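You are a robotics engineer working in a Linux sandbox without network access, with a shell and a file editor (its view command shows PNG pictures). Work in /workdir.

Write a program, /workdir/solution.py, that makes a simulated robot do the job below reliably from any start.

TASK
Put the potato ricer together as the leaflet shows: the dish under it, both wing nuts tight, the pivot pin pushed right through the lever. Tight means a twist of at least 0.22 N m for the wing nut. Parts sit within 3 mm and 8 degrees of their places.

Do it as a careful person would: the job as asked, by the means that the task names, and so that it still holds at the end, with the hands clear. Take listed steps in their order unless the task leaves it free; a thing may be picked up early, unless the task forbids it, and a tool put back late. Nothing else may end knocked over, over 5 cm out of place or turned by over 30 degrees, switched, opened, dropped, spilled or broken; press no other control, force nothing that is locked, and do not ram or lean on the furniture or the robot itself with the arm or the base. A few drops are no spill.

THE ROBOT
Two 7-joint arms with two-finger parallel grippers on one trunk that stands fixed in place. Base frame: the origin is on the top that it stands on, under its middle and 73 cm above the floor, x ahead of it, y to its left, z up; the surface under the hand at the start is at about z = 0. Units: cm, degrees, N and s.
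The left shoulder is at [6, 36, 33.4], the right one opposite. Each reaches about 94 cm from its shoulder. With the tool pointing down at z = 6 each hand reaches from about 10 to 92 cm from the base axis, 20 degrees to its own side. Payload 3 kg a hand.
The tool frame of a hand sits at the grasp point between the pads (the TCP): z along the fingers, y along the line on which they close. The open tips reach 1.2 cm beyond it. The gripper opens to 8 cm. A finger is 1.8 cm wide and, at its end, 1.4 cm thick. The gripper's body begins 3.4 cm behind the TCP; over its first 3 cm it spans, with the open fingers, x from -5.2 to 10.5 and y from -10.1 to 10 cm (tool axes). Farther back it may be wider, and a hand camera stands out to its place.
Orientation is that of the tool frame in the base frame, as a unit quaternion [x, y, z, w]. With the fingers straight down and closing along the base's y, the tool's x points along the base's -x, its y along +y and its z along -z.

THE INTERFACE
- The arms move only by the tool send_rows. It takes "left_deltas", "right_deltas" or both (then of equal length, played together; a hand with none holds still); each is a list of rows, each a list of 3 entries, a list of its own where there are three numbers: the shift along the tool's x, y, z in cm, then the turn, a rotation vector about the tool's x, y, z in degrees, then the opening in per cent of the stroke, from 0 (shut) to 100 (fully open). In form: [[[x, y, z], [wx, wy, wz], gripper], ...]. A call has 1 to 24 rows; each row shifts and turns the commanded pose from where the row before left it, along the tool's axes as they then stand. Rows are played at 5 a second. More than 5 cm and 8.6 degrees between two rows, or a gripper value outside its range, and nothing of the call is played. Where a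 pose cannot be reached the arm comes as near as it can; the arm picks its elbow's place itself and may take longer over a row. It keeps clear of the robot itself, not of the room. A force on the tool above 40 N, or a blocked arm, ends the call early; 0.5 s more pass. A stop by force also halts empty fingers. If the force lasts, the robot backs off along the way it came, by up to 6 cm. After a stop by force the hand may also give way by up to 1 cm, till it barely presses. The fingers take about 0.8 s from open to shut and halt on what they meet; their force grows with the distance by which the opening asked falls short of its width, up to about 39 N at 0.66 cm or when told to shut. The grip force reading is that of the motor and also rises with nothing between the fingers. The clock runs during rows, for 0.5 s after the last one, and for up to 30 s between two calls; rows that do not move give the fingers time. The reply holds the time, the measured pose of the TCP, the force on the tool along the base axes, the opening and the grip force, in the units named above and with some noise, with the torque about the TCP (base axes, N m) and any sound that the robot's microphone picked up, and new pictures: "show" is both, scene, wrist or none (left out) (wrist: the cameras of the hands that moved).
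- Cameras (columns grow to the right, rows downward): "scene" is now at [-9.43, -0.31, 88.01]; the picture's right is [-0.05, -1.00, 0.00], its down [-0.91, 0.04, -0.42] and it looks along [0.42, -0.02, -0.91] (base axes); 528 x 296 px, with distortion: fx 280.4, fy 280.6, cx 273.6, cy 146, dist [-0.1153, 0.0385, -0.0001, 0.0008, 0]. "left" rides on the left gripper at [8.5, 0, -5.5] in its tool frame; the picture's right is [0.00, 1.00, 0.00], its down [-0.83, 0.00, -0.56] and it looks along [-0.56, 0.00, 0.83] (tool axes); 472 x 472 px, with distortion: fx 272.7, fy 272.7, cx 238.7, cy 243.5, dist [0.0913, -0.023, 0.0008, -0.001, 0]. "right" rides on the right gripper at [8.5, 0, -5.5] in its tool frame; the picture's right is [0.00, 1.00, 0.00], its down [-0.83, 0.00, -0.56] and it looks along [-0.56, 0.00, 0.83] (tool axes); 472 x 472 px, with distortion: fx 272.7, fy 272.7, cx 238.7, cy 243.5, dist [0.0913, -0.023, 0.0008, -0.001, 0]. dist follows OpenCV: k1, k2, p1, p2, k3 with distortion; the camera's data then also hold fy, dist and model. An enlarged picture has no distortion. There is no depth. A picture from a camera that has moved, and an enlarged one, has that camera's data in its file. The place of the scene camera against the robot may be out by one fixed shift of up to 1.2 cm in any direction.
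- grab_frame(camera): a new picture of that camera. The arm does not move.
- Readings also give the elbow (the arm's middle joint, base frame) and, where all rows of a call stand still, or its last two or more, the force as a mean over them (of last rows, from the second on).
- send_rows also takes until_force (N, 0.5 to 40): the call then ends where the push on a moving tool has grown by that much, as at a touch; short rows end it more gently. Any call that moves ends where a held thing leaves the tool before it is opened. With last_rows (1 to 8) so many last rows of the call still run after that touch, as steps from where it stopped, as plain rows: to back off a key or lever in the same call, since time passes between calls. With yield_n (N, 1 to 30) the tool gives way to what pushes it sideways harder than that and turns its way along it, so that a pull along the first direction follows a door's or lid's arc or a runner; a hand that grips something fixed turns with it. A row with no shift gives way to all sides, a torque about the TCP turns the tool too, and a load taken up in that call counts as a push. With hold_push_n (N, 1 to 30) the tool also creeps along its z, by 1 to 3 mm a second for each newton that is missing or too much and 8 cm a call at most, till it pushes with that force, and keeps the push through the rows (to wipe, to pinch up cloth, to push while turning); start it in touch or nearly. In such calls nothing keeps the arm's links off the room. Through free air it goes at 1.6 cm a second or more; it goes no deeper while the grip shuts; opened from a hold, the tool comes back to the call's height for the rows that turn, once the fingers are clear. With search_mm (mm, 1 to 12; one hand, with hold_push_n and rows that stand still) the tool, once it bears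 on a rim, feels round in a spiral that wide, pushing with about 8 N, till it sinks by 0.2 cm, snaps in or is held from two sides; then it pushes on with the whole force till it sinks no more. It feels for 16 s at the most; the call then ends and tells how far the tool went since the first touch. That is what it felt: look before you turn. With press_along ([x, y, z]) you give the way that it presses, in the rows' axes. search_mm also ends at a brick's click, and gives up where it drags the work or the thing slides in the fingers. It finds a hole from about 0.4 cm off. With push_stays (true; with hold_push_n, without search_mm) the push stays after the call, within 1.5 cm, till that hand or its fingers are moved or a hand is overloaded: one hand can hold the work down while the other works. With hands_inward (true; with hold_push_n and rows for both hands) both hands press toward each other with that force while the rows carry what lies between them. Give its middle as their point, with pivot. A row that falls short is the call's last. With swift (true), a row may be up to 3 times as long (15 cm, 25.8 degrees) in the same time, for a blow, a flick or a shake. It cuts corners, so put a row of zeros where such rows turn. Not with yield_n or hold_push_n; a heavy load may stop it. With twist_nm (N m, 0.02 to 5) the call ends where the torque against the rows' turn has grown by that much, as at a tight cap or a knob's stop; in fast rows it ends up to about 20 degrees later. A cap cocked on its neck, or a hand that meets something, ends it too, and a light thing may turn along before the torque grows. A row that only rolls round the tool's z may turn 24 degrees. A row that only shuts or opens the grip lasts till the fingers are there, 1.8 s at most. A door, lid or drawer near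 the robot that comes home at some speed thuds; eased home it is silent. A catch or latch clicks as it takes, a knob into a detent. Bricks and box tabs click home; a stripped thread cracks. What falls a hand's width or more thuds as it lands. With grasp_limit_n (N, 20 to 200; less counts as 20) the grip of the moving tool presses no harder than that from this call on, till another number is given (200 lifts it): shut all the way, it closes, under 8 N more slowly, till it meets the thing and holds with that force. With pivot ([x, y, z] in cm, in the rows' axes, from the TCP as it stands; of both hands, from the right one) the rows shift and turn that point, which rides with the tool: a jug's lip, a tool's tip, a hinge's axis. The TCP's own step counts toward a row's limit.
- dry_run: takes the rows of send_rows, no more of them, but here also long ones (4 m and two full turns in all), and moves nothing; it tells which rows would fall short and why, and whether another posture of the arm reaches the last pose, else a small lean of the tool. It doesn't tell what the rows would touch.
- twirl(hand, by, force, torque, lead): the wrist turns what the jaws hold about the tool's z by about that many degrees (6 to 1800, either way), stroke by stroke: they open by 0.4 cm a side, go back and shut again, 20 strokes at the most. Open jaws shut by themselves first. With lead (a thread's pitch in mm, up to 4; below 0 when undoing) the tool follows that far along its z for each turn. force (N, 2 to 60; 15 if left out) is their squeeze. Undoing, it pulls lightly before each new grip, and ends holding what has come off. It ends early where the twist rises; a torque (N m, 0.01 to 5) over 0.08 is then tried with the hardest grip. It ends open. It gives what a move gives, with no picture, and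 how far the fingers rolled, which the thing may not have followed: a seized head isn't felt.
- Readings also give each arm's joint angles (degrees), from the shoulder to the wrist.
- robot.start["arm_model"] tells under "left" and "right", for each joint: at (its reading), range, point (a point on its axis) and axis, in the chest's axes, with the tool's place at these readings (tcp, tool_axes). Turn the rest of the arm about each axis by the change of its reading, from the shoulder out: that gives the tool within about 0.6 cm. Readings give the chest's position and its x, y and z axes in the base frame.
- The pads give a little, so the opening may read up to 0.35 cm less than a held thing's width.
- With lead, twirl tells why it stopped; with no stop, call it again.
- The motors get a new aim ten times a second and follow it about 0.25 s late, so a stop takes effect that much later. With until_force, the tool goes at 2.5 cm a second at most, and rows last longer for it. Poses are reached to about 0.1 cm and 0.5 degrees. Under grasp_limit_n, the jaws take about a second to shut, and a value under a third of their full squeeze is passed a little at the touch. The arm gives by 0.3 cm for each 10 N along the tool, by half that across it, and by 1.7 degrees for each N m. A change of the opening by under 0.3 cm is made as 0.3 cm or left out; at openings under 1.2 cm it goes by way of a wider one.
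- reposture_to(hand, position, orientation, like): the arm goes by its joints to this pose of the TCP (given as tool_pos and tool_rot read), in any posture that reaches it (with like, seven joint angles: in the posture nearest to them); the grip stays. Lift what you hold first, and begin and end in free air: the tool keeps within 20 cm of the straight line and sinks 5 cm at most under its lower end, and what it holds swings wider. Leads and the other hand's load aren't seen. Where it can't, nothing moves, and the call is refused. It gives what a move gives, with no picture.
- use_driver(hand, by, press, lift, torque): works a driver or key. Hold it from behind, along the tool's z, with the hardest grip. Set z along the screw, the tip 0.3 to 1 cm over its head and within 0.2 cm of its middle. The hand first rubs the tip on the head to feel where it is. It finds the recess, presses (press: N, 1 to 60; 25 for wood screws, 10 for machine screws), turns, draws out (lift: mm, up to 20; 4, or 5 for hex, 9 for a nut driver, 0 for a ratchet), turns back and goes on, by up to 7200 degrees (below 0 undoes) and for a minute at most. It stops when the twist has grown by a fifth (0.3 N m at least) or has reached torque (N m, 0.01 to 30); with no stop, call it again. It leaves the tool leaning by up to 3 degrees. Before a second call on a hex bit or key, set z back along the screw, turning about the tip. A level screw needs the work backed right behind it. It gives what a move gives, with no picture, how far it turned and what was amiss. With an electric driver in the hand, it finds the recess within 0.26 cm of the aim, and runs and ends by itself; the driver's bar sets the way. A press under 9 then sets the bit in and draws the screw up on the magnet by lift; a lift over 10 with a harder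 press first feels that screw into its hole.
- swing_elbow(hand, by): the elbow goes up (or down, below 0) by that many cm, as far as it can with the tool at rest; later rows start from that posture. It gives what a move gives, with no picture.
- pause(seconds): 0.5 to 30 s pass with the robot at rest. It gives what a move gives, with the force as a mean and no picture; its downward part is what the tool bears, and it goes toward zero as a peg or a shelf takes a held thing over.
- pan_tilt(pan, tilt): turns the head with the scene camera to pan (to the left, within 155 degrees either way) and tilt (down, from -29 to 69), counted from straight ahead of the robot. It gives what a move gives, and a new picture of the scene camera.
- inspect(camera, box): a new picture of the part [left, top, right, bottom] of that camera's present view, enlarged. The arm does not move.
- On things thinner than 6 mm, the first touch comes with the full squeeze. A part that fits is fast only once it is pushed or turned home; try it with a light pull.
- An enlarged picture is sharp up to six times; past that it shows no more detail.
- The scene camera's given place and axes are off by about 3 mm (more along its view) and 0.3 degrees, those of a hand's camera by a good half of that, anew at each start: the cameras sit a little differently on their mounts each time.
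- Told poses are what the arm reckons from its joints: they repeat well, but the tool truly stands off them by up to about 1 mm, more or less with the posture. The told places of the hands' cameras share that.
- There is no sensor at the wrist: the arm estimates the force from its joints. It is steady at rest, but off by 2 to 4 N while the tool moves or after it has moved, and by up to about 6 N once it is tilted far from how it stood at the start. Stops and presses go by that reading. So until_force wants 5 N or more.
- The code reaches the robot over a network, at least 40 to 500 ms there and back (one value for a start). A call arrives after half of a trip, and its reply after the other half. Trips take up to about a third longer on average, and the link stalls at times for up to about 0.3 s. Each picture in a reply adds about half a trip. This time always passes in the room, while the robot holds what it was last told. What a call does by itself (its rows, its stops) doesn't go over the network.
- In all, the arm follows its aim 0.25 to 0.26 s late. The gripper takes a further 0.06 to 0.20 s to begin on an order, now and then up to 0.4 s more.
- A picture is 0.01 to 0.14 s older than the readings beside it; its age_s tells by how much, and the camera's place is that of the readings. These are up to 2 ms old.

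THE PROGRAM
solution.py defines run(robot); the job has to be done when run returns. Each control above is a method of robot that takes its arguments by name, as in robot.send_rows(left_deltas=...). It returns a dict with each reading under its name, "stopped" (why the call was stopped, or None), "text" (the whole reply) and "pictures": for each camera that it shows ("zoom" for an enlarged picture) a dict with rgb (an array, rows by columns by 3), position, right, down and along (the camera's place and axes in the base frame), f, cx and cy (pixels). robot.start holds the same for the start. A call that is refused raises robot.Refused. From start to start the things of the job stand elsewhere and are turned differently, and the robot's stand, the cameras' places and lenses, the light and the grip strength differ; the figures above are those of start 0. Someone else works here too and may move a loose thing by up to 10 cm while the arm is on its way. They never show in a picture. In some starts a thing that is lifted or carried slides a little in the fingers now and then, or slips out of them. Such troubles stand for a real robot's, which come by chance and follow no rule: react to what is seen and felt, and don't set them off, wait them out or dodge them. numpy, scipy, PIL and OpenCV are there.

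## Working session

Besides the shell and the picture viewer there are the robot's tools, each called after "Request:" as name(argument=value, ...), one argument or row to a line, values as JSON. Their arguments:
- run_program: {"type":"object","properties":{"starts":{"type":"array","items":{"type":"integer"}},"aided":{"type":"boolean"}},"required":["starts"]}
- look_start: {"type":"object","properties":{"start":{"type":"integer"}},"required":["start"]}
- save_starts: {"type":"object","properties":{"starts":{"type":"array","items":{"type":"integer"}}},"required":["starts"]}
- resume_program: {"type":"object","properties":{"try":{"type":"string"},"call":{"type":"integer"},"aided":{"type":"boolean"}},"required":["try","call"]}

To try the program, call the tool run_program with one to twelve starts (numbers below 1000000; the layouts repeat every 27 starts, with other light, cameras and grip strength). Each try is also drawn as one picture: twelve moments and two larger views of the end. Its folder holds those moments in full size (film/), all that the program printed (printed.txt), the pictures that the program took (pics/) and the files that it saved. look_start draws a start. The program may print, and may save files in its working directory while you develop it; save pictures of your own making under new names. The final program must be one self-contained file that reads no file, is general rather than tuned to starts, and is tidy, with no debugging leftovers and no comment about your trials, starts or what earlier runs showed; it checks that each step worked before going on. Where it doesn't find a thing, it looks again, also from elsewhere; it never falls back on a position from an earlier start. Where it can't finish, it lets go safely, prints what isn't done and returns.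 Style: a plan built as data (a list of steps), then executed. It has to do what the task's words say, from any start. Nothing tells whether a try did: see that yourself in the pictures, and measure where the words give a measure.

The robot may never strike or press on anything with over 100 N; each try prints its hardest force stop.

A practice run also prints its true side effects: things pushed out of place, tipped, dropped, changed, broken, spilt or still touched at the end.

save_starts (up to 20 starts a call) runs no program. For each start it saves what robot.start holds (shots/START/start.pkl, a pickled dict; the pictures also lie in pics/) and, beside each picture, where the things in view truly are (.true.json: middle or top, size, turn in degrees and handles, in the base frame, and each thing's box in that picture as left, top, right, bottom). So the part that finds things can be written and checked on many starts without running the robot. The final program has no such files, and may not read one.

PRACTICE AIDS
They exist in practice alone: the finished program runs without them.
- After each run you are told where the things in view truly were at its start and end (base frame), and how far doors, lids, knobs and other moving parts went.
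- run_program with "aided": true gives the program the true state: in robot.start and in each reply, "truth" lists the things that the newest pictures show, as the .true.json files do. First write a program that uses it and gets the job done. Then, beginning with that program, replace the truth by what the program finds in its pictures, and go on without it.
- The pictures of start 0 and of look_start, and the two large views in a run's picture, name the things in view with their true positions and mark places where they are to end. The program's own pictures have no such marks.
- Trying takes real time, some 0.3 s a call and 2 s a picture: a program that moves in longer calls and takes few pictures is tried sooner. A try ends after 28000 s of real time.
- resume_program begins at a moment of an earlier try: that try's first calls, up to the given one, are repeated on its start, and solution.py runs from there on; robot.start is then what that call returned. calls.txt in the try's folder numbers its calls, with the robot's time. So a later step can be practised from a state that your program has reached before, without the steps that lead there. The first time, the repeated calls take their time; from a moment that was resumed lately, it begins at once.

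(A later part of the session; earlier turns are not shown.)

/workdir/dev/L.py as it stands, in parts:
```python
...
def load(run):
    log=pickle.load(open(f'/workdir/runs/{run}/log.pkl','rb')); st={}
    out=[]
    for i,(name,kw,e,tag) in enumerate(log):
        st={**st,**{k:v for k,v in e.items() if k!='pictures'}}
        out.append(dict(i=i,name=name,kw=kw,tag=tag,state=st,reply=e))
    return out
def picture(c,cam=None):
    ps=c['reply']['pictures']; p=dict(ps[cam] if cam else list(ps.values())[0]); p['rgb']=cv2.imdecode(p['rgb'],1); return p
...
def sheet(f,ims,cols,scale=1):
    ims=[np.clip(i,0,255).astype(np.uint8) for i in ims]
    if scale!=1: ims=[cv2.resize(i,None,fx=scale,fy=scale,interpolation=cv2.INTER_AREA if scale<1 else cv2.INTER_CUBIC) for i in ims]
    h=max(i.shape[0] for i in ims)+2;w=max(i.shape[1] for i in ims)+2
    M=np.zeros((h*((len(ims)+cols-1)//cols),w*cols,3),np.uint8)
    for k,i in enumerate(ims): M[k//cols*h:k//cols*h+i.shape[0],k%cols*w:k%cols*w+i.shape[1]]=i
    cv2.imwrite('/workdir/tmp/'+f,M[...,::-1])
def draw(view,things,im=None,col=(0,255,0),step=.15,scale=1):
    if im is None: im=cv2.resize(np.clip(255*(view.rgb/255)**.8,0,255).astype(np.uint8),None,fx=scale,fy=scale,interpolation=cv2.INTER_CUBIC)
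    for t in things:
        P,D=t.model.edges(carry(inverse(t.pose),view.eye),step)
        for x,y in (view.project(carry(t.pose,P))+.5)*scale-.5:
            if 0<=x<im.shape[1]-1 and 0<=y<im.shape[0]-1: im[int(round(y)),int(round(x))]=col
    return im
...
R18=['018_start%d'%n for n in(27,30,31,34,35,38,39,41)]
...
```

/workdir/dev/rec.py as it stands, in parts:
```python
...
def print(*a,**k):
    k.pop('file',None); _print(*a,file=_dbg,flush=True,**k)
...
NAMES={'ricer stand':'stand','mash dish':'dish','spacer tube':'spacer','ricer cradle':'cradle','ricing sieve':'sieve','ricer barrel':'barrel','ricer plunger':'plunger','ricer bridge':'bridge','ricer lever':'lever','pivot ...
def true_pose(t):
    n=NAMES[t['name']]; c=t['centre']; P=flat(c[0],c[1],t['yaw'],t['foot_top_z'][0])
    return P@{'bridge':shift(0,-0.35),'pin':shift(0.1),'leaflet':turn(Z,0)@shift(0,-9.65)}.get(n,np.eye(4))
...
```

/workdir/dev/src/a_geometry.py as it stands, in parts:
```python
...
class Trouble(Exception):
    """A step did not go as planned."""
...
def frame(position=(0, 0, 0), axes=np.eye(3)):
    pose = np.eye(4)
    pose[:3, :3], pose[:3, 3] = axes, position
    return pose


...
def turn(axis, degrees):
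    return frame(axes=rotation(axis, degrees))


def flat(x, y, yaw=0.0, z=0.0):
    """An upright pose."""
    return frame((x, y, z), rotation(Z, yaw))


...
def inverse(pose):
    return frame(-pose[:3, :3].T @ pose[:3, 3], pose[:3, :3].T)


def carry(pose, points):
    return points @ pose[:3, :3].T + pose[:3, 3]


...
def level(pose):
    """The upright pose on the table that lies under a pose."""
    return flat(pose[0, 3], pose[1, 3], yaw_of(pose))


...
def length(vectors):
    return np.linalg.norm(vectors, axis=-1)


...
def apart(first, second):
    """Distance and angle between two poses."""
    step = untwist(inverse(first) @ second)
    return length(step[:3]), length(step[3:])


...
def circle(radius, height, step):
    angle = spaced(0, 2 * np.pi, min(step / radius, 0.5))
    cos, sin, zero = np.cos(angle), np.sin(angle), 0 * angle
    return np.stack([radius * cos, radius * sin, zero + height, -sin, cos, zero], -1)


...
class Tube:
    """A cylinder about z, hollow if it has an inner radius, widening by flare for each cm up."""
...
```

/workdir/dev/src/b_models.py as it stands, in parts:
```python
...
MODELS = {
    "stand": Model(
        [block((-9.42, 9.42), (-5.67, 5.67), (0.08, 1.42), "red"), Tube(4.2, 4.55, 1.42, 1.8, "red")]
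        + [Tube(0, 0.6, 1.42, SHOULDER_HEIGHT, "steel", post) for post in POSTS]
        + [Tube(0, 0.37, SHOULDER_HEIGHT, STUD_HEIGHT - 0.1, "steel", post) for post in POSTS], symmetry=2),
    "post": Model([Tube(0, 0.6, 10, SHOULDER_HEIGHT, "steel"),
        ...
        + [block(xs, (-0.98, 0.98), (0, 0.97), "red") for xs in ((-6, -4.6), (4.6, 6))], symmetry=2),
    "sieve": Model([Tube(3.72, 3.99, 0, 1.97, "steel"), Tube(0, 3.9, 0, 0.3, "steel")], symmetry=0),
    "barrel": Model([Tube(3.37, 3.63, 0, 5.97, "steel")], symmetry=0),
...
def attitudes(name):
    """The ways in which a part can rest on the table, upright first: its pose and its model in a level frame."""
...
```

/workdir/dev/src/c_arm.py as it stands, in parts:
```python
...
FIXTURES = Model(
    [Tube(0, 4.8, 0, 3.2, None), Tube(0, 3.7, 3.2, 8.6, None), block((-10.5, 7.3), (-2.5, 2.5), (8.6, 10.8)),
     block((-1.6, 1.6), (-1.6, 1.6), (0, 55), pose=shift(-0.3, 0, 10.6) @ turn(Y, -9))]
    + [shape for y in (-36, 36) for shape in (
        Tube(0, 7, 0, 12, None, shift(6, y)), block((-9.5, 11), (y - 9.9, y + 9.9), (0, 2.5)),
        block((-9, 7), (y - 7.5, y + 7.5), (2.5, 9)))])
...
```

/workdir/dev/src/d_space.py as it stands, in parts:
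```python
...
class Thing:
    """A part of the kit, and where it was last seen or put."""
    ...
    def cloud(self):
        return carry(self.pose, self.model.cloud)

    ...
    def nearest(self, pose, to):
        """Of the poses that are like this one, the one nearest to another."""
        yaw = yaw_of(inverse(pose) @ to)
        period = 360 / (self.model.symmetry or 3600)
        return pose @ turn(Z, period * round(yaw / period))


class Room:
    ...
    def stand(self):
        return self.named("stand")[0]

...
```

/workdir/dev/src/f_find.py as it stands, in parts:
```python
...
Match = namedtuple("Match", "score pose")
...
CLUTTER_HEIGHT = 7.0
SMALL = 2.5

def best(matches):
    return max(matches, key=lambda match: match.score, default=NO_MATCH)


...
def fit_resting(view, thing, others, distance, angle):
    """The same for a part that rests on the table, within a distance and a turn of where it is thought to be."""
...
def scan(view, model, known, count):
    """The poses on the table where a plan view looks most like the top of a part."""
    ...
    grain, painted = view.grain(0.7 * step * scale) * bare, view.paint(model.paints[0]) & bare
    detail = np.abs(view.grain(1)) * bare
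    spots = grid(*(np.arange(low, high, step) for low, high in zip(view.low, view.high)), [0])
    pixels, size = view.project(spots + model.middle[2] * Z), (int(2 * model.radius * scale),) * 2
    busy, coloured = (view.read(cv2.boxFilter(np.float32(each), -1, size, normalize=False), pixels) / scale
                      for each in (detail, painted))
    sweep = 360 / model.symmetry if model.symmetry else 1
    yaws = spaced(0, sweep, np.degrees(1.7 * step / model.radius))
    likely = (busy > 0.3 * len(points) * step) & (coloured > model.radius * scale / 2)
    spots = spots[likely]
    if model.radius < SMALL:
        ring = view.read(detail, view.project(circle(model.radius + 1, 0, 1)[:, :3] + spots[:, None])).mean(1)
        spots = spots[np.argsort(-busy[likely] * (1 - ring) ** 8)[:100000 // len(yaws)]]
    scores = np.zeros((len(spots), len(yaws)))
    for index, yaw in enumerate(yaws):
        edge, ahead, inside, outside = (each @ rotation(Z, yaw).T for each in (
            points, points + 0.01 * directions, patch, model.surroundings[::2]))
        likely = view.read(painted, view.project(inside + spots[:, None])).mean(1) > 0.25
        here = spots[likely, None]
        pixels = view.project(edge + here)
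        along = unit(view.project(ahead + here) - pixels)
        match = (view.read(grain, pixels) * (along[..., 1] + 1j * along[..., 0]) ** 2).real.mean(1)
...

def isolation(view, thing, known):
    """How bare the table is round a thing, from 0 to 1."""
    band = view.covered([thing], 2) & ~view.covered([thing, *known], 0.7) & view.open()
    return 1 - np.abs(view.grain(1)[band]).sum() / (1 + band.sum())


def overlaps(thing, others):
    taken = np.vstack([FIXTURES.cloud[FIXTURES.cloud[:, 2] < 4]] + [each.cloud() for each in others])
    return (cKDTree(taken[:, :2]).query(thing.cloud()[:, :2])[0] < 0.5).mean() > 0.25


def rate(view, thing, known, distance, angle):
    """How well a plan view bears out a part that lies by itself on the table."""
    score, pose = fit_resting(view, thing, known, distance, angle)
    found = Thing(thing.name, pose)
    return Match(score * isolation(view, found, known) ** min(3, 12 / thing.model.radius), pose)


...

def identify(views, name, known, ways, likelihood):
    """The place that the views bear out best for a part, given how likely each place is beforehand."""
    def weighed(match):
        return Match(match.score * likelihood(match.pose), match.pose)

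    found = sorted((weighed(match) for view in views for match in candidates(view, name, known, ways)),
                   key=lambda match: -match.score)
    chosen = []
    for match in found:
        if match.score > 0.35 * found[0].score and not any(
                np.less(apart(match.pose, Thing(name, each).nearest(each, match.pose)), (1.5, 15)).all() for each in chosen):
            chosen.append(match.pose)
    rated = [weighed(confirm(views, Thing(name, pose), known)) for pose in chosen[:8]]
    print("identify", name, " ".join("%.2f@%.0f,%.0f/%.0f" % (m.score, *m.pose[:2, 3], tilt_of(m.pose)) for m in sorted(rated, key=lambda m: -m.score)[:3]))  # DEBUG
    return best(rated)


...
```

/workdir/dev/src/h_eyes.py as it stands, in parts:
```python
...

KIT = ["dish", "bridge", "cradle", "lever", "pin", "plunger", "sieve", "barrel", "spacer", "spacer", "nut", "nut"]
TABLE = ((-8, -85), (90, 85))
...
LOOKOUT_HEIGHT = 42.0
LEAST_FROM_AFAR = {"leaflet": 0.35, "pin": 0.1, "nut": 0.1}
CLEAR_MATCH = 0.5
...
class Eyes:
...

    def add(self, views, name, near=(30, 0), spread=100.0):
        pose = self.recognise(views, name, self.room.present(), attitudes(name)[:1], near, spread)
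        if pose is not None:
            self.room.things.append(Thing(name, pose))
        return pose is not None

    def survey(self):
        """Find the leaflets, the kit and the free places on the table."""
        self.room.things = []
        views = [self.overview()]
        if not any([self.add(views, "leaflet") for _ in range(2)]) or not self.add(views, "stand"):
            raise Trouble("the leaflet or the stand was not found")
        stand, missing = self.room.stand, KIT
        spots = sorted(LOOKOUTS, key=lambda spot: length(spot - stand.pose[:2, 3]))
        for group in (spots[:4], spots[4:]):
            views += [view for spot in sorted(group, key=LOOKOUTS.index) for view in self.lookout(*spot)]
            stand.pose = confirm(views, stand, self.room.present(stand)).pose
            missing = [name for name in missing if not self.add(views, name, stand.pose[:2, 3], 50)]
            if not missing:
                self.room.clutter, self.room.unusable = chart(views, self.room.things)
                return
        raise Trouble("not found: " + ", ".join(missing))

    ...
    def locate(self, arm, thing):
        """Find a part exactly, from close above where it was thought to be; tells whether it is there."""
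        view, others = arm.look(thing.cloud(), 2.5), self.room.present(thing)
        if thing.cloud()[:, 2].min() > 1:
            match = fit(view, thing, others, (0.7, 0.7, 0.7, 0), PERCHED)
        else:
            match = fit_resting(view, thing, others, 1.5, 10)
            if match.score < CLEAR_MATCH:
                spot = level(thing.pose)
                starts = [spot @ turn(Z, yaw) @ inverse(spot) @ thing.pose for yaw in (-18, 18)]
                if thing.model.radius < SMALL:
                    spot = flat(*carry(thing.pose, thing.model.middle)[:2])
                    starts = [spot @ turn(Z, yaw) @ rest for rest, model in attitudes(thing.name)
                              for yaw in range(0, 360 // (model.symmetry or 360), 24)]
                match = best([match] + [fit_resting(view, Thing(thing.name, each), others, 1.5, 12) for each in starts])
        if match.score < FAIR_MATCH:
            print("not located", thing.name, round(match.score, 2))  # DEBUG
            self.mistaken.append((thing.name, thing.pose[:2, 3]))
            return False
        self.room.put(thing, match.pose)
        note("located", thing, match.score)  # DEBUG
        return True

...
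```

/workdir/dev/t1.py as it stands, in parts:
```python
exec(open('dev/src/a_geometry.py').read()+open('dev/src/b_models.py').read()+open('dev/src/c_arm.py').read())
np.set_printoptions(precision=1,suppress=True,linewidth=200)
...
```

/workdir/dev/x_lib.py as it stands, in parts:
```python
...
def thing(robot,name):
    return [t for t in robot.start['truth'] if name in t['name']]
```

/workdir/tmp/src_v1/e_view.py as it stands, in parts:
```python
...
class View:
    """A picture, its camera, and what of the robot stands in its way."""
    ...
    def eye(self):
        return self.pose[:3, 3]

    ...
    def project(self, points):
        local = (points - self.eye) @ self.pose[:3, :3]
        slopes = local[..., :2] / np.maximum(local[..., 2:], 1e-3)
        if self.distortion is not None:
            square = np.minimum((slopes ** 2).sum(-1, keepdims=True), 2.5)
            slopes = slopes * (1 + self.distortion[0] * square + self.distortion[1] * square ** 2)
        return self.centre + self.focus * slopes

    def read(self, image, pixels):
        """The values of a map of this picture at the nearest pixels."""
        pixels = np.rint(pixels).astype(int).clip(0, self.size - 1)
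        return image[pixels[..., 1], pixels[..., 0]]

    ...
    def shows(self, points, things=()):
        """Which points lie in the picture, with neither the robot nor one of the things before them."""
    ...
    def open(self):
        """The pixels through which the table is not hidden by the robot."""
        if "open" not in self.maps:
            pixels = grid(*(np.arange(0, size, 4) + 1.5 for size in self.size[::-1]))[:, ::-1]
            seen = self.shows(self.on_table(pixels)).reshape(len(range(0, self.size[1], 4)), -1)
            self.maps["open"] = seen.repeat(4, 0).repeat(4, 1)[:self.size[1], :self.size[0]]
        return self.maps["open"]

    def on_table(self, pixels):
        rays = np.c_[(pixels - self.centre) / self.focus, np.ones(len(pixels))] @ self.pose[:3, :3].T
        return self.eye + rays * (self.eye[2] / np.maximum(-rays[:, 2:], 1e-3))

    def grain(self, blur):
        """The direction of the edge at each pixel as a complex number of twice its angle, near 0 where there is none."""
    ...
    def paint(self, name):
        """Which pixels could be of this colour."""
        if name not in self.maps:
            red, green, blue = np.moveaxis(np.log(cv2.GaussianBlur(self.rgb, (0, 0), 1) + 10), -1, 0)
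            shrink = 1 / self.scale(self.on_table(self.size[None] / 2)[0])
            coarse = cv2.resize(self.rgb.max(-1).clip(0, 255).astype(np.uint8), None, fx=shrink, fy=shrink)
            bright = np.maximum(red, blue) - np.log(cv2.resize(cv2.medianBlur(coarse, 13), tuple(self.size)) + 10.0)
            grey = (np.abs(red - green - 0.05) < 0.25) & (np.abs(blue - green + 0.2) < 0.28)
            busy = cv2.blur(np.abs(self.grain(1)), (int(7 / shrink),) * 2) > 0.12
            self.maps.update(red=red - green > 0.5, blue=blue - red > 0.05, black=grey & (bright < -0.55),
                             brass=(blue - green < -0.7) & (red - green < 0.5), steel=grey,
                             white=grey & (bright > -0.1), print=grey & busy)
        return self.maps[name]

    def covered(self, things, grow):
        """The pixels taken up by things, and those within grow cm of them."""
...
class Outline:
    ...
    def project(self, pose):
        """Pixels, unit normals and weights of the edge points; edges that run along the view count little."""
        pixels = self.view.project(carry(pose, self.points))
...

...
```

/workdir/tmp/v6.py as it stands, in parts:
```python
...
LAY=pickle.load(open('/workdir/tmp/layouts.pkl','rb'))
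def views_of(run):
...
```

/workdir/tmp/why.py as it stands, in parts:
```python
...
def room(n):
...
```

View /workdir/tmp/a.png

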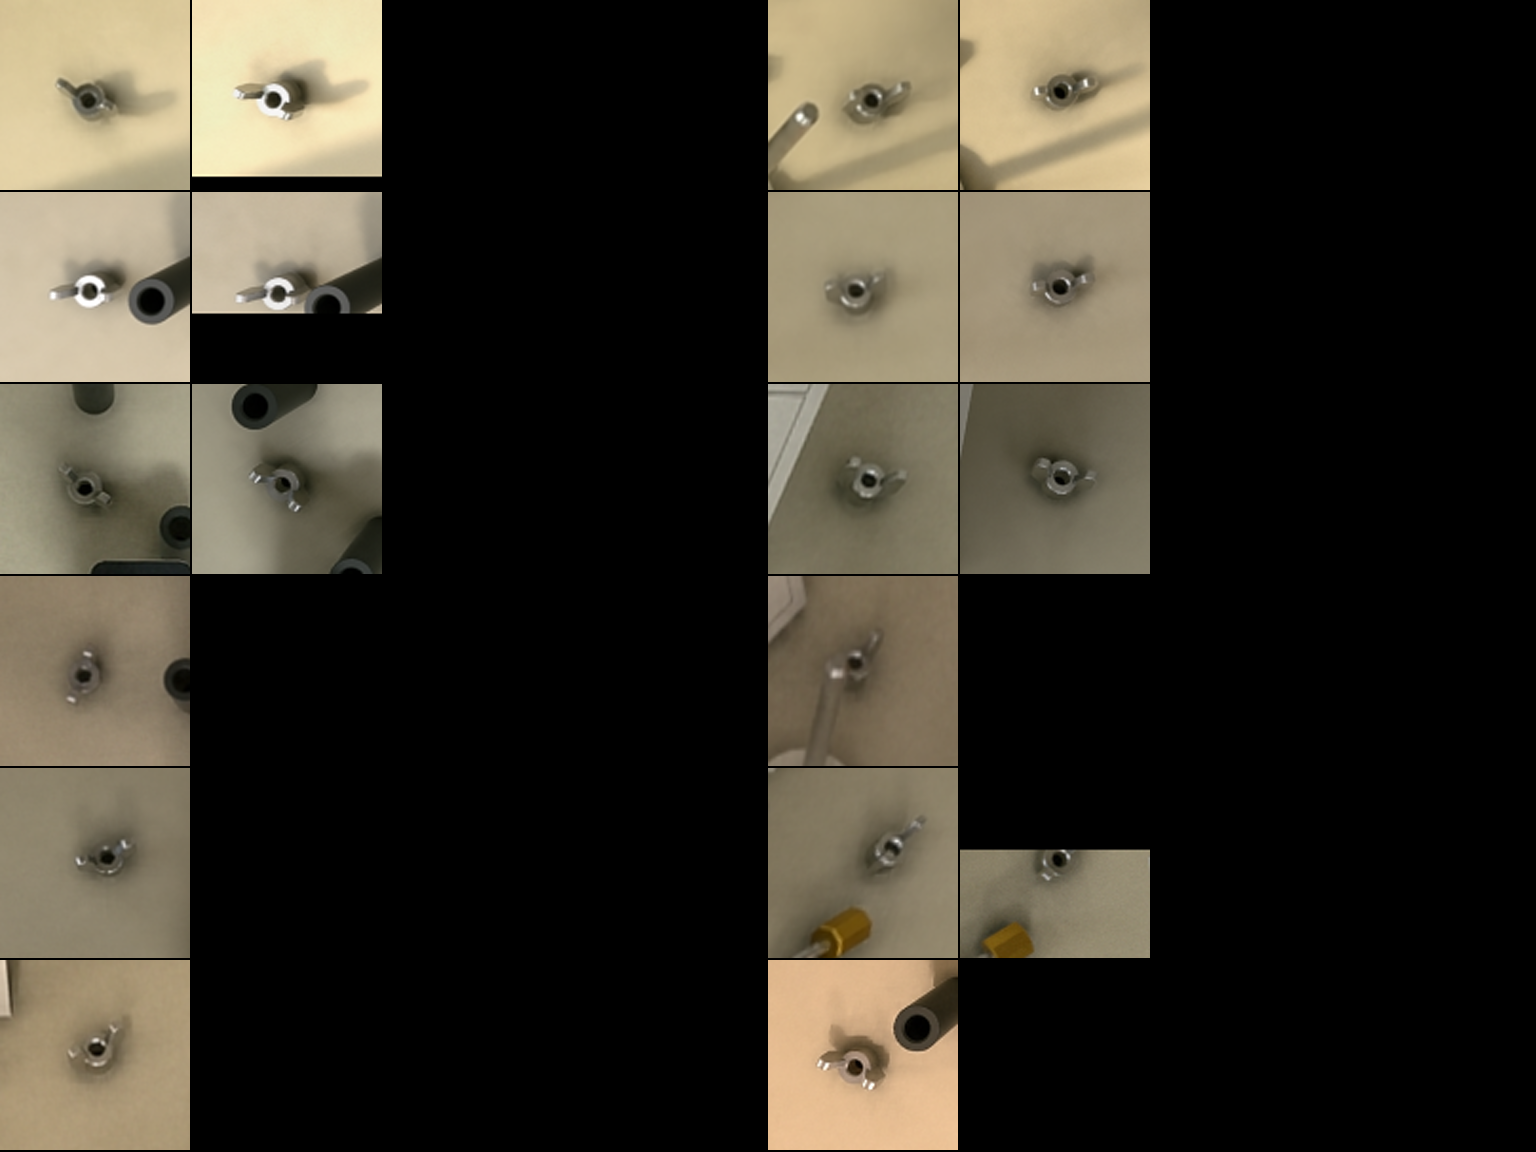

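```bash
cd /workdir && python3 - <<'EOF'
p='dev/src/f_find.py'; s=open(p).read()
s=s.replace('''    likely = (busy > 0.3 * len(points) * step) & (coloured > model.radius * scale / 2)
    spots = spots[likely]
    if model.radius < SMALL:
        ring = view.read(detail, view.project(circle(model.radius + 1, 0, 1)[:, :3] + spots[:, None])).mean(1)
        spots = spots[np.argsort(-busy[likely] * (1 - ring) ** 8)[:100000 // len(yaws)]]
''','''    spots = spots[(busy > 0.3 * len(points) * step) & (coloured > model.radius * scale / 2)]
''')
s=s.replace('''def isolation(''','''def specks(view, paint, known, count):
    """The spots where a plan view shows something small by itself, with some of this colour."""
    scale = view.scale(np.zeros(3))
    detail = np.float32(np.abs(view.grain(1)) * (view.open() & ~view.covered(known, 0.2)))
    near, wide, colour = (cv2.GaussianBlur(image, (0, 0), size * scale)
                          for image, size in ((detail, 0.9), (detail, 2.4), (np.float32(view.paint(paint)), 0.9)))
    strength = (near - 2 * wide) * np.minimum(1, 5 * colour)
    peaks = np.argwhere((strength == cv2.dilate(strength, np.ones((int(3 * scale),) * 2))) & (strength > 0.005))
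    spots = view.on_table(peaks[np.argsort(-strength[tuple(peaks.T)])[:count], ::-1])
    return spots + (view.eye - spots) / view.eye[2]


def turned_starts(name, spot, ways):
    """A part at a spot on the table in all the ways in which it can lie, roughly."""
    return [Thing(name, flat(*spot[:2], yaw) @ rest) for rest, model in ways
            for yaw in range(0, 360 // (model.symmetry or 360), 36)]


def isolation(''')
a=s.index('def rate('); b=s.index('def identify')
s=s[:a]+'''def rate(view, starts, known, distance, angle):
    """How well a plan view bears out a part that lies by itself on the table, near one of some poses."""
    score, pose = best(fit_resting(view, thing, known, distance, angle) for thing in starts)
    found = Thing(starts[0].name, pose)
    return Match(score * isolation(view, found, known) ** min(3, 12 / found.model.radius), pose)


def candidates(view, name, known, ways):
    """Where a plan view may show a part, resting in one of some ways, apart from the known things."""
    found = []
    if name in SMALL:
        for spot in specks(view, MODELS[name].paints[0], known, 5):
            found.append(rate(view, turned_starts(name, spot, ways), known, 1.2, 20))
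    else:
        for rest, model in ways:
            poses, step = scan(view, model, known, 4)
            found += [rate(view, [Thing(name, pose @ rest)], known, 1.5 * step, np.degrees(2 * step / model.radius))
                      for pose in poses]
    return [match for match in found if not overlaps(Thing(name, match.pose), known)]


def confirm(views, thing, known):
    """How well all the views that show its place bear out a part; those from near by count most."""
    weights = [view.shows(thing.cloud(), known).mean() ** 2 * 40 / view.eye[2] for view in views]
    votes, pose = 0.0, None
    for index in np.argsort(weights)[::-1]:
        view, weight = views[index], weights[index]
        if weight > 0.05:
            distance = 1.5 if pose is None or view.eye[2] > 60 else 0.5
            start = thing if pose is None else Thing(thing.name, pose)
            match = rate(view, [start], known, distance, 30 / thing.model.radius)
            votes, pose = votes + weight * match.score, match.pose if pose is None else pose
    return Match(votes / (sum(weights) + 0.15), thing.pose if pose is None else pose)


'''+s[b:]
s=s.replace('SMALL = 2.5','SMALL = ("nut", "pin")')
s=s.replace('''        if match.score > 0.35 * found[0].score and not any(
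                np.less(apart(match.pose, Thing(name, each).nearest(each, match.pose)), (1.5, 15)).all() for each in chosen):
            chosen.append(match.pose)
    rated = [weighed(confirm(views, Thing(name, pose), known)) for pose in chosen[:8]]
''','''        gaps = [apart(match.pose, each.nearest(each.pose, match.pose)) for each in chosen]
        if match.score > 0.4 * found[0].score and not any(np.less(gap, (1.5, 15)).all() for gap in gaps):
            chosen.append(Thing(name, match.pose))
    rated = [weighed(confirm(views, each, known)) for each in chosen[:6]]
''')
open(p,'w').write(s)
p='dev/src/h_eyes.py'; s=open(p).read()
s=s.replace('"plunger", "sieve", "barrel",','"plunger", "barrel", "sieve",')
s=s.replace('{"leaflet": 0.35, "pin": 0.1, "nut": 0.1}','{"leaflet": 0.25, "pin": 0.12, "nut": 0.14}')
s=s.replace('''        if not any([self.add(views, "leaflet") for _ in range(2)]) or not self.add(views, "stand"):
            raise Trouble("the leaflet or the stand was not found")
''','''        if not (self.add(views, "stand", (30, 0), 100) and self.add(views, "leaflet", self.room.stand.pose[:2, 3], 50)):
            raise Trouble("the stand or the leaflet was not found")
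''')
s=s.replace("def add(self, views, name, near=(30, 0), spread=100.0):","def add(self, views, name, near, spread):")
s=s.replace('''                spot = level(thing.pose)
                starts = [spot @ turn(Z, yaw) @ inverse(spot) @ thing.pose for yaw in (-18, 18)]
                if thing.model.radius < SMALL:
                    spot = flat(*carry(thing.pose, thing.model.middle)[:2])
                    starts = [spot @ turn(Z, yaw) @ rest for rest, model in attitudes(thing.name)
                              for yaw in range(0, 360 // (model.symmetry or 360), 24)]
                match = best([match] + [fit_resting(view, Thing(thing.name, each), others, 1.5, 12) for each in starts])
''','''                middle = carry(thing.pose, thing.model.middle)
                starts = turned_starts(thing.name, middle, attitudes(thing.name)) if thing.name in SMALL else [
                    Thing(thing.name, frame(middle) @ turn(Z, yaw) @ frame(-middle) @ thing.pose) for yaw in (-25, 25)]
                match = best([match] + [fit_resting(view, each, others, 1.5, 19) for each in starts])
''')
open(p,'w').write(s)
EOF
time python3 tmp/v6.py
```

```text
_start1 sta .43 | lea .56 | dis .45 | bri .52 | cra .61 | lev .33/.17 | pin .20 | plu .48/.09 | bar .39/.25 | sie .33/.09 | spa .59 | spa .44 | nut .33/.11 | nut .28/.11 | 38s err med 0.14 max 2.25 pin
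start13 not found: pin, nut, nutsta .40 | lea .53 | dis .34 | bri .56 | cra .61 | lev .43/.20 | pin - | plu .38/.07 | bar .40/.30 | sie .40/.20 | spa .45 | spa .36 | nut !!0.10@5,-4/0/.08 | nut !!0.10@5,-4/0/.08 | pin - | nut !!0.10@5,-4/0/.08 | nut !!0.10@5,-4/0/.08 | 44s err med 0.16 max 0.25 sieve
start17 not found: pin, nutsta .41/.11 | lea .45/.26 | dis .46 | bri .53 | cra .61 | lev .33/.20 | pin - | plu .39/.08 | bar .44/.24 | sie .33/.12 | spa .55 | spa .53 | nut .24/.10 | nut !!0.10@-6,-2/0/.04 | pin - | nut !!0.10@-6,-2/0/.04 | 41s err med 0.09 max 0.30 sieve
start18 not found: pin, nutsta .45 | lea .52 | dis .39 | bri .60 | cra .66 | lev .37/.19 | pin - | plu .52 | bar .47/.31 | sie .38 | spa .61 | spa .53 | nut .30 | nut !!0.07@37,0/0/.05 | pin - | nut !!0.07@37,0/0/.05 | 40s err med 0.07 max 0.10 sieve
_start2 sta .42 | lea .52 | dis .43 | bri .61 | cra .65 | lev .33/.15 | pin .27 | plu .47 | bar .43/.26 | sie .34/.30 | spa .56 | spa .47 | nut .27/.11 | nut .25/.11 | 39s err med 0.10 max 0.23 sieve
start21 sta .41 | lea .51 | dis .37/.13 | bri .55 | cra .63 | lev .36/.18 | pin .29 | plu .45/.08 | bar .40/.29 | sie .43 | spa .62 | spa .56 | nut .26/.11 | nut .25/.11 | 36s err med 0.24 max 0.44 nut
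start22 not found: nutsta .34 | lea .52/.31 | dis .48 | bri .47 | cra .65 | lev .44 | pin .31 | plu .52 | bar .62/.21 | sie !!0.36@36,-37/0 | spa .47 | spa .40 | nut .30/.07 | nut !!0.12@25,-7/0/.11 | nut !!0.12@25,-7/0/.11 | 39s err med 0.12 max 13.87 sieve
start23 sta .40 | lea .46/.20 | dis .42 | bri .53 | cra .66 | lev .45/.19 | pin .21 | plu .54 | bar .49/.24 | sie .31/.20 | spa .57 | spa .34 | nut .29/.01 | nut .22/.09 | 34s err med 0.22 max 0.39 nut
start24 sta .36 | lea .52/.16 | dis .44 | bri .55 | cra .63 | lev .41/.17 | pin .29 | plu .43 | bar .45/.30 | sie .35 | spa .51 | spa .34/.00 | nut .31 | nut .23/.16 | 35s err med 0.13 max 0.21 nut
start25 sta .33 | lea .51 | dis .50 | bri .59 | cra .63 | lev .46/.21 | pin .20 | plu .55/.13 | bar .52/.41 | sie .49/.17 | spa .56 | spa .44/.03 | nut .32/.11 | nut .24/.11 | 36s err med 0.24 max 2.46 pin
start27 not found: nutsta .43 | lea .56/.27 | dis .38 | bri .44 | cra .54 | lev .32/.13 | pin - | plu .33 | bar .36/.22 | sie .31/.11 | spa .43 | spa .34 | nut .16/.04 | nut !!0.07@42,-26/0/.04 | pin .23 | nut !!0.07@42,-26/0/.04 | 21s err med 0.80 max 0.91 sieve
start30 not found: pin, nutsta .41 | lea .58 | dis .29 | bri .49 | cra .48 | lev .39/.17 | pin - | plu .49 | bar .44/.25 | sie .34/.29 | spa .42 | spa .26 | nut .16/.06 | nut !!0.06@35,-35/0/.01 | pin - | nut !!0.06@35,-35/0/.01 | 26s err med 0.75 max 0.89 barrel
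start31 not found: pinsta .38 | lea .49/.17 | dis .46 | bri .47 | cra .45 | lev .27/.18 | pin - | plu .34 | bar .32/.18 | sie .29/.16 | spa .53 | spa .51 | nut .22/.08 | nut .18/.08 | pin - | 27s err med 1.18 max 1.50 nut
start34 not found: sieve, nutsta .42 | lea .49/.24 | dis .34 | bri .51 | cra .54 | lev .44 | pin .22 | plu .35 | bar !!0.27@37,-9/0/.10 | sie !!0.14@39,-23/0/.13 | spa .40 | spa .36 | nut .27/.08 | nut !!0.08@5,3/0/.08 | sie !!0.14@39,-23/0/.13 | nut !!0.08@5,3/0/.08 | 31s err med 1.10 max 13.81 barrel
start35 not found: pinsta .35 | lea .54/.20 | dis .45 | bri .48 | cra .64 | lev .48 | pin - | plu .33 | bar .33/.18 | sie .33/.13 | spa .55 | spa .55 | nut .28 | nut .21 | pin - | 25s err med 0.26 max 0.39 bridge
start38 not found: nutsta .34 | lea .48 | dis .41 | bri .46 | cra .60 | lev .28/.10 | pin .17 | plu .33 | bar .30/.27 | sie .38/.14 | spa .53 | spa .52 | nut .28/.10 | nut .14/.13 | nut .14/.13 | 28s err med 0.88 max 1.20 lever
start39 not found: pinsta .36 | lea .49/.17 | dis .44 | bri .45 | cra .63 | lev .41 | pin - | plu .31 | bar .34/.19 | sie .37 | spa .39/.04 | spa .37/.04 | nut .23/.02 | nut .16/.02 | pin - | 26s err med 0.30 max 0.64 stand
start41 not found: pin, nutsta .39 | lea .49 | dis .35 | bri .48 | cra .48 | lev .40 | pin - | plu .31 | bar .28/.16 | sie .29 | spa .56 | spa .44 | nut .28/.04 | nut !!0.09@27,63/0/.04 | pin - | nut !!0.09@27,63/0/.04 | 29s err med 0.72 max 0.80 sieve
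real	5m24.309s
user	9m33.983s
sys	0m45.080s
```

```bash
cd /workdir && cat > tmp/v8.py <<'EOF'
exec(open('/workdir/tmp/v6.py').read().split('def job')[0])
ims=[]
for run in sys.argv[1:]:
    V=views_of(run); n=int(run.split('start')[1])%27; T=[Thing(NAMES[t['name']],true_pose(t)) for t in LAY[n] if t['name'] in NAMES]
    known=[t for t in T if t.name not in SMALL]
    for view in V[1:4]:
        scale=view.scale(np.zeros(3))
        bare=(view.open() & ~view.covered(known, 0.2))
        detail = np.float32(np.abs(view.grain(1)) * bare)
        near,wide=(cv2.GaussianBlur(detail,(0,0),s*scale) for s in(.9,2.4))
        ims+=[view.rgb,np.dstack([detail*255,detail*255,~bare*120.]),np.dstack([(near-2*wide)*1500,near*400,view.paint('steel')*80.])]
sheet('a.png',ims,3,.8)
EOF
python3 tmp/v8.py 023_start13
```

```text
(no output)
```

View /workdir/tmp/a.png

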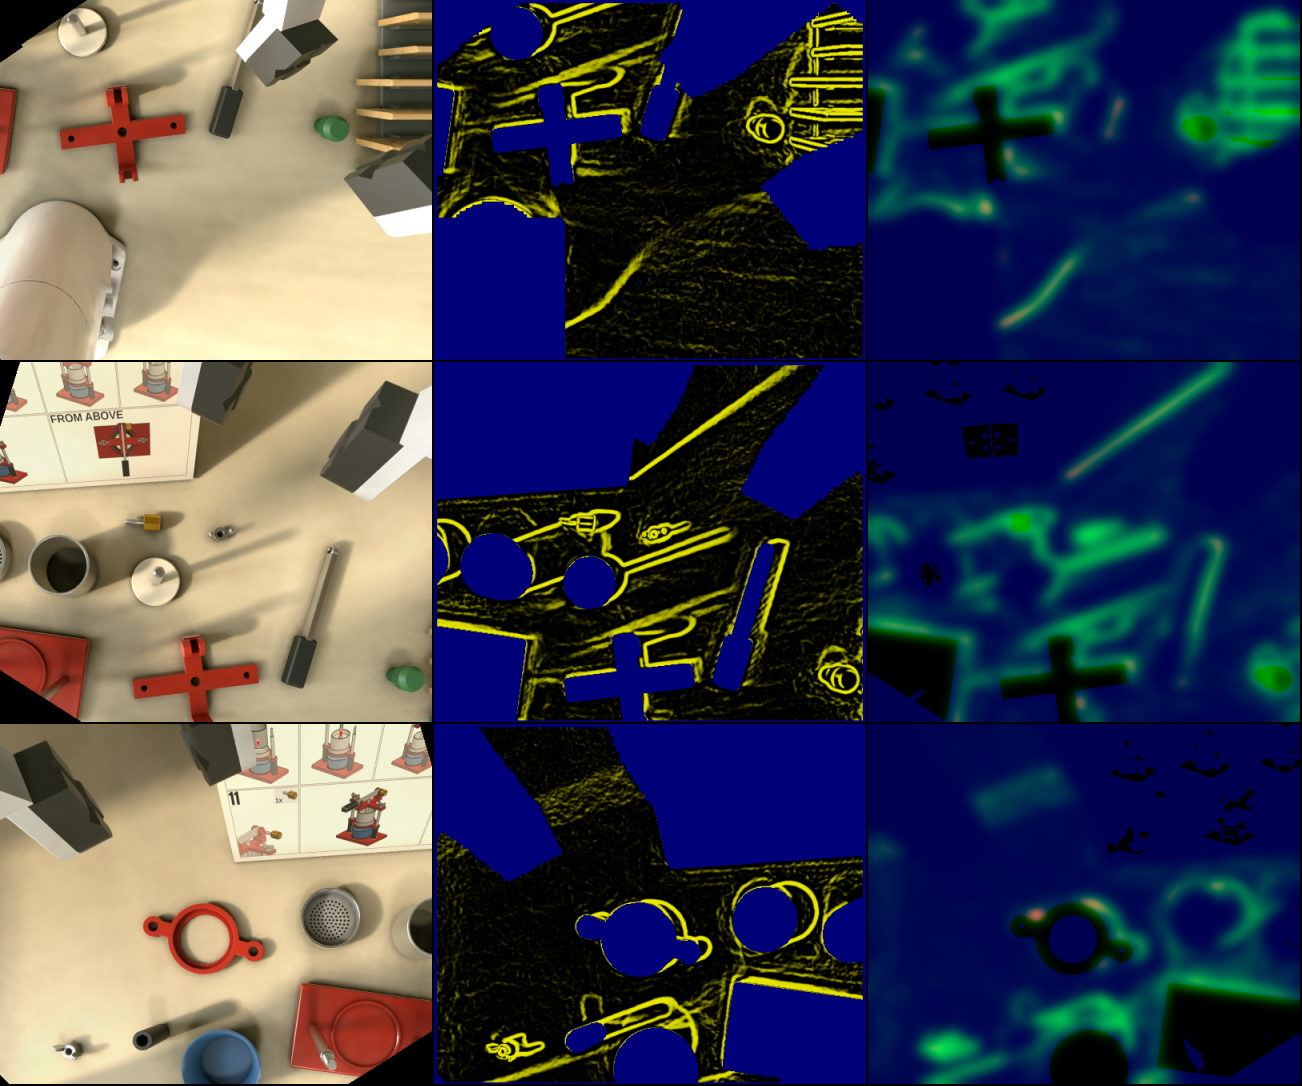

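```bash
cd /workdir && cat > tmp/v8.py <<'EOF'
exec(open('/workdir/tmp/v6.py').read().split('def job')[0])
def job(run):
    V=views_of(run); n=int(run.split('start')[1])%27; T=[Thing(NAMES[t['name']],true_pose(t)) for t in LAY[n] if t['name'] in NAMES]
    known=[t for t in T if t.name not in SMALL]; out=[]
    for view in V:
        scale=view.scale(np.zeros(3))
        bare=(view.open() & ~view.covered(known, 0.6))
        g=np.log(cv2.GaussianBlur(view.rgb,(0,0),.8).sum(-1)+30)
        sl=(cv2.Sobel(g,cv2.CV_32F,1,0)+1j*cv2.Sobel(g,cv2.CV_32F,0,1))*bare
        def corner(s):
            a,b,c=(cv2.GaussianBlur(x,(0,0),s*scale) for x in(np.abs(sl),(sl**2/(np.abs(sl)+1e-6)).real,(sl**2/(np.abs(sl)+1e-6)).imag))
            return a-np.hypot(b,c)
        near,wide=corner(.7),corner(2.5)
        for t in T:
            if t.name not in SMALL or view.shows(t.cloud(),known).mean()<.8: continue
            col=np.minimum(1,5*cv2.GaussianBlur(np.float32(view.paint(t.model.paints[0])),(0,0),.7*scale)); ranks=[]
            for st in(near,near-wide,near-2*wide,near-3*wide,near/(wide+.05),near/(wide+.2)):
                st=np.float32(st*col)
                peaks=np.argwhere((st==cv2.dilate(st,np.ones((int(4*scale),)*2)))&(st>0.005))
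                spots=view.on_table(peaks[np.argsort(-st[tuple(peaks.T)])[:30],::-1]); spots=spots+(view.eye-spots)/view.eye[2]
                d=length(spots[:,:2]-t.pose[:2,3]); k=np.nonzero(d<2.2)[0]
                ranks.append(k[0] if len(k) else 99)
                if len(ranks)==3: e=d[k[0]] if len(k) else 9
            out.append((t.name,view.eye[2]>60,ranks,e,run))
    return out
if __name__=='__main__':
    runs=sorted(os.path.basename(f) for f in glob.glob('/workdir/runs/023_*'))+R18
    R=sum(Pool(2).map(job,runs,1),[])
    for n in SMALL:
        for sc in(True,False):
            r=np.array([x[2] for x in R if x[:2]==(n,sc)]); print(n,sc,len(r),'top3',(r<3).mean(0),'top6',(r<6).mean(0),'err',np.percentile([x[3] for x in R if x[:2]==(n,sc)],[50,80,95]))
    print([x for x in R if x[2][2]>=6 and not x[1]])
EOF
python3 tmp/v8.py
```

```text
nut True 31 top3 [0.68 0.81 0.94 1.   1.   0.9 ] top6 [0.81 0.9  1.   1.   1.   0.97] err [0.83 1.13 1.43]
nut False 29 top3 [1. 1. 1. 1. 1. 1.] top6 [1. 1. 1. 1. 1. 1.] err [0.27 0.44 0.61]
pin True 17 top3 [0.47 0.59 0.65 0.59 0.65 0.65] top6 [0.65 0.65 0.65 0.59 0.65 0.65] err [1.83 9.   9.  ]
pin False 18 top3 [0.89 0.94 0.94 0.61 0.94 0.94] top6 [0.89 0.94 0.94 0.61 0.94 0.94] err [0.32 0.77 3.09]
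[('pin', np.False_, [99, 99, 99, 99, 99, 99], 9, '023_start25')]
```

```bash
cd /workdir && python3 - <<'EOF'
p='dev/src/f_find.py'; s=open(p).read()
a=s.index('def specks('); b=s.index('def turned_starts')
s=s[:a]+'''def specks(view, known, count):
    """The spots where a plan view shows something small and grey by itself, with sharp edges in all directions."""
    def spread(image, size):
        return cv2.GaussianBlur(np.float32(image), (0, 0), size * scale)

    scale = view.scale(np.zeros(3))
    grey = np.log(cv2.GaussianBlur(view.rgb, (0, 0), 0.8).sum(-1) + 30)
    slope = cv2.Sobel(grey, cv2.CV_32F, 1, 0) + 1j * cv2.Sobel(grey, cv2.CV_32F, 0, 1)
    slope *= view.open() & ~view.covered(known, 0.6)
    grain = slope ** 2 / (np.abs(slope) + 1e-6)
    near, wide = (spread(np.abs(slope), size) - np.hypot(spread(grain.real, size), spread(grain.imag, size))
                  for size in (0.7, 2.5))
    strength = near / (wide + 0.05) * np.minimum(1, 5 * spread(view.paint("steel"), 0.7))
    peaks = np.argwhere((strength == cv2.dilate(strength, np.ones((int(4 * scale),) * 2))) & (strength > 0.1))
    spots = view.on_table(peaks[np.argsort(-strength[tuple(peaks.T)])[:count], ::-1])
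    return spots + (view.eye - spots) / view.eye[2]


'''+s[b:]
s=s.replace('''    if name in SMALL:
        for spot in specks(view, MODELS[name].paints[0], known, 5):
            found.append(rate(view, turned_starts(name, spot, ways), known, 1.2, 20))
''','''    if name == "nut":
        found += [rate(view, turned_starts(name, spot, ways), known, 1.4, 20) for spot in specks(view, known, 4)]
''')
s=s.replace('SMALL = ("nut", "pin")\n','')
open(p,'w').write(s)
p='dev/src/h_eyes.py'; s=open(p).read()
s=s.replace('if thing.name in SMALL else [','if thing.name in ("nut", "pin") else [')
open(p,'w').write(s)
EOF
cat > tmp/v9.py <<'EOF'
exec(open('/workdir/tmp/v6.py').read().split('def job')[0])
ims=[]
for run in sys.argv[1:]:
    V=views_of(run); n=int(run.split('start')[1])%27; T=[Thing(NAMES[t['name']],true_pose(t)) for t in LAY[n] if t['name'] in NAMES]
    ts=[t for t in T if t.name in('barrel','sieve')]; known=[o for o in T if o not in ts]
    for t in ts:
        row=[]
        for v in V:
            sh=v.shows(t.cloud(),known).mean()
            if sh>.5:
                ms=[rate(v,[Thing(n,t.pose)],known,2.5,0) for n in('barrel','sieve')]
                print(run,t.name,t.pose[:2,3],'eye',v.eye,'share %.2f'%sh,'as barrel %.2f as sieve %.2f'%tuple(m.score for m in ms))
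                x,y=v.project(t.pose[:3,3]+2*Z).astype(int); im=np.pad(draw(v,[Thing(t.name,ms[t.name=='sieve'].pose)],step=.4),((70,70),(70,70),(0,0)))[y:y+140,x:x+140]; row.append(im)
        ims+=(row+[np.zeros((140,140,3))]*5)[:3]
sheet('a.png',ims,6,1.7)
EOF
python3 tmp/v9.py 023_start22 018_start34 023_start2 023_start25
```

```text
023_start22 sieve [ 36.2 -23.3] eye [-9.27 -0.01 88.14] share 1.00 as barrel 0.31 as sieve 0.48
023_start22 sieve [ 36.2 -23.3] eye [ 32.17 -38.07  42.05] share 1.00 as barrel 0.35 as sieve 0.36
023_start22 sieve [ 36.2 -23.3] eye [32.12 -9.79 42.04] share 1.00 as barrel 0.31 as sieve 0.35
023_start22 barrel [ 35.8 -37.2] eye [-9.27 -0.01 88.14] share 1.00 as barrel 0.50 as sieve 0.29
023_start22 barrel [ 35.8 -37.2] eye [ 30.22 -43.83  42.04] share 0.63 as barrel 0.65 as sieve 0.49
023_start22 barrel [ 35.8 -37.2] eye [ 32.17 -38.07  42.05] share 1.00 as barrel 0.76 as sieve 0.76
018_start34 sieve [38.6 -9. ] eye [-9.28  0.01 88.13] share 1.00 as barrel 0.35 as sieve 0.42
018_start34 barrel [ 40.4 -22.7] eye [-9.28  0.01 88.13] share 1.00 as barrel 0.33 as sieve 0.16
023_start2 sieve [38.  -8.9] eye [-9.3   0.   88.11] share 1.00 as barrel 0.31 as sieve 0.38
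023_start2 sieve [38.  -8.9] eye [ 32.19 -10.08  42.02] share 1.00 as barrel 0.27 as sieve 0.39
023_start2 barrel [ 42.5 -21.7] eye [-9.3   0.   88.11] share 1.00 as barrel 0.46 as sieve 0.26
023_start2 barrel [ 42.5 -21.7] eye [ 32.16 -38.11  42.01] share 0.68 as barrel 0.46 as sieve 0.16
023_start2 barrel [ 42.5 -21.7] eye [ 32.19 -10.08  42.02] share 1.00 as barrel 0.48 as sieve 0.30
023_start25 sieve [41.6 39.2] eye [-9.28  0.02 88.12] share 1.00 as barrel 0.39 as sieve 0.50
023_start25 sieve [41.6 39.2] eye [32.06 38.05 41.97] share 1.00 as barrel 0.48 as sieve 0.57
023_start25 barrel [40.8 26.7] eye [-9.28  0.02 88.12] share 1.00 as barrel 0.45 as sieve 0.27
023_start25 barrel [40.8 26.7] eye [32.06 38.05 41.97] share 1.00 as barrel 0.63 as sieve 0.44
023_start25 barrel [40.8 26.7] eye [32.03  9.92 41.89] share 0.63 as barrel 0.51 as sieve 0.20
```

View /workdir/tmp/a.png

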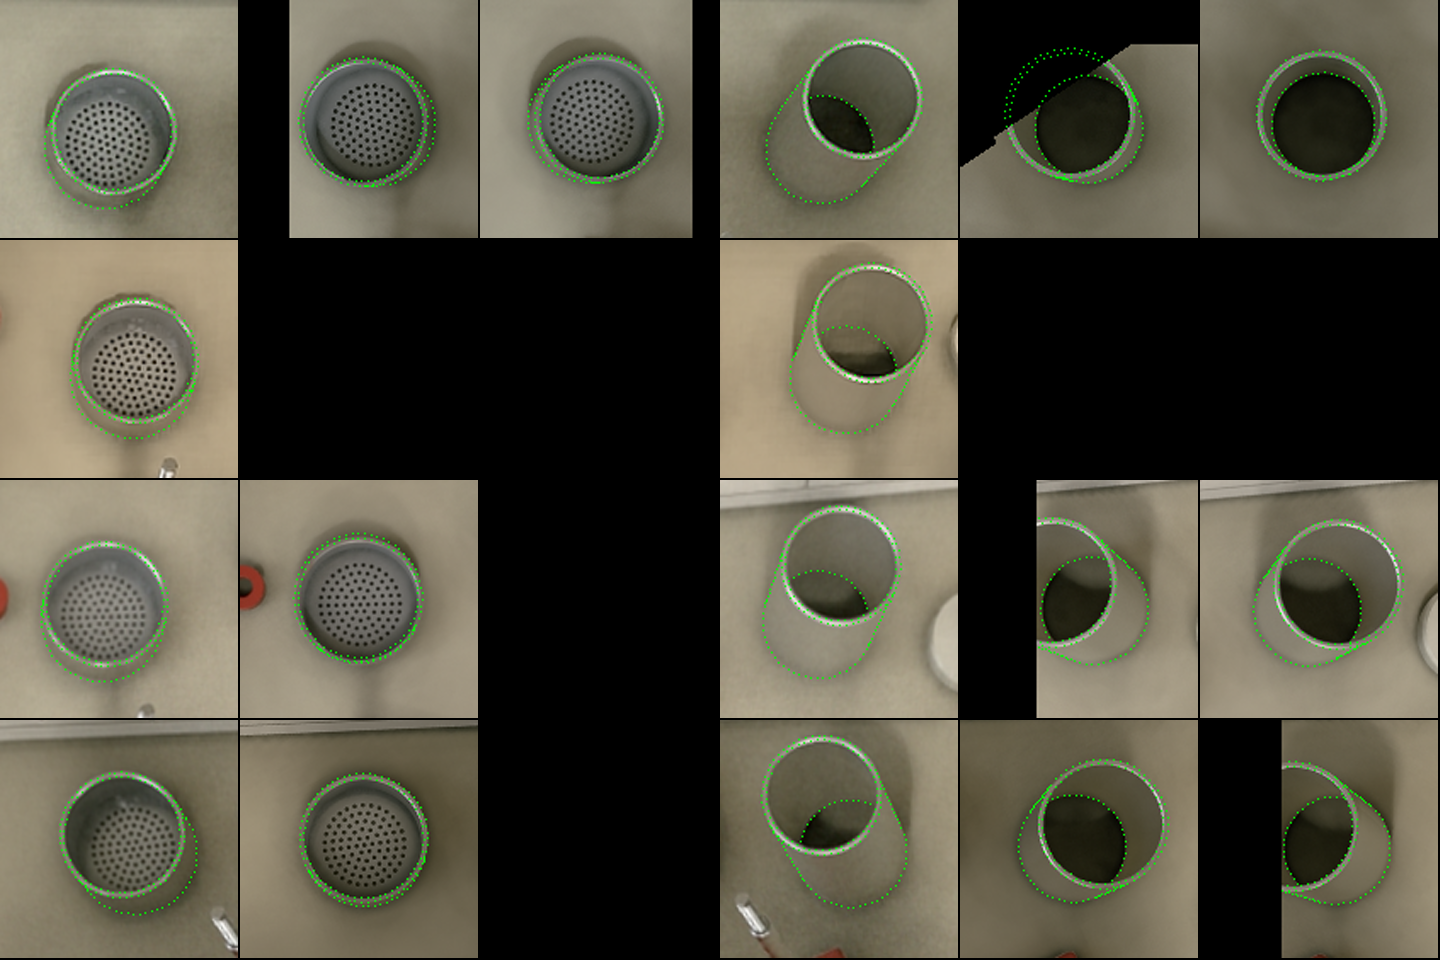

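```bash
cd /workdir && python3 - <<'EOF'
p='dev/src/e_view.py'; s=open(p).read()
s=s.replace('''            busy = cv2.blur(np.abs(self.grain(1)), (int(7 / shrink),) * 2) > 0.12
''','''            busy = cv2.blur(np.abs(self.grain(1)), (int(7 / shrink),) * 2) > 0.12
            detail, grain = (cv2.blur(each, (int(1.5 / shrink),) * 2) for each in (
                np.abs(self.grain(1)), np.dstack([self.grain(1).real, self.grain(1).imag])))
''')
s=s.replace('''white=grey & (bright > -0.1), print=grey & busy)''','''white=grey & (bright > -0.1), print=grey & busy, holes=detail - length(grain) > 0.15)''')
open(p,'w').write(s)
p='dev/src/b_models.py'; s=open(p).read()
s=s.replace('Tube(0, 3.9, 0, 0.3, "steel")]','Tube(0, 3.9, 0, 0.3, "holes")]')
open(p,'w').write(s)
p='dev/src/f_find.py'; s=open(p).read()
a=s.index('def overlaps('); b=s.index('def rate')
s=s[:a]+'''def overlaps(thing, others):
    own = thing.cloud()[:, :2]
    taken = [FIXTURES.cloud[FIXTURES.cloud[:, 2] < 4, :2]] + [each.cloud()[:, :2] for each in others]
    return any((cKDTree(first).query(second, distance_upper_bound=0.5)[0] < 0.5).mean() > 0.3
               for points in taken for first, second in ((own, points), (points, own)))


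'''+s[b:]
open(p,'w').write(s)
p='dev/src/h_eyes.py'; s=open(p).read()
s=s.replace('"plunger", "barrel", "sieve",','"plunger", "sieve", "barrel",')
open(p,'w').write(s)
EOF
cat > tmp/v10.py <<'EOF'
exec(open('/workdir/tmp/v6.py').read().split('def job')[0])
ims=[]
def add(v): ims.append(cv2.resize(np.where(v.paint('holes')[...,None],v.rgb*(.5,1.4,.5),v.rgb).astype(np.float32),(360,360)))
for run in('023_start22','023_start2'):
    V=views_of(run); v=V[0]; m=v.paint('holes'); ims.append(np.where(m[...,None],v.rgb*(.5,1.4,.5),v.rgb)[330:690,760:1120]); add(V[3])
for run in('022_start6','022_start14'):
    log=load(run); ids=[int(l.split('#')[1].split()[0]) for l in open(f'/workdir/runs/{run}/dbg.txt') if l.split()[1:2]==['sieve'] and '#' in l and 'cpu' in l]
    for i in ids+[ids[-1]+14+k for k in range(8) if log[ids[-1]+14+k]['name']=='inspect'][-1:]: add(View(picture(log[i])))
sheet('a.png',ims,4,1)
EOF
python3 tmp/v10.py
```

```text
(no output)
```

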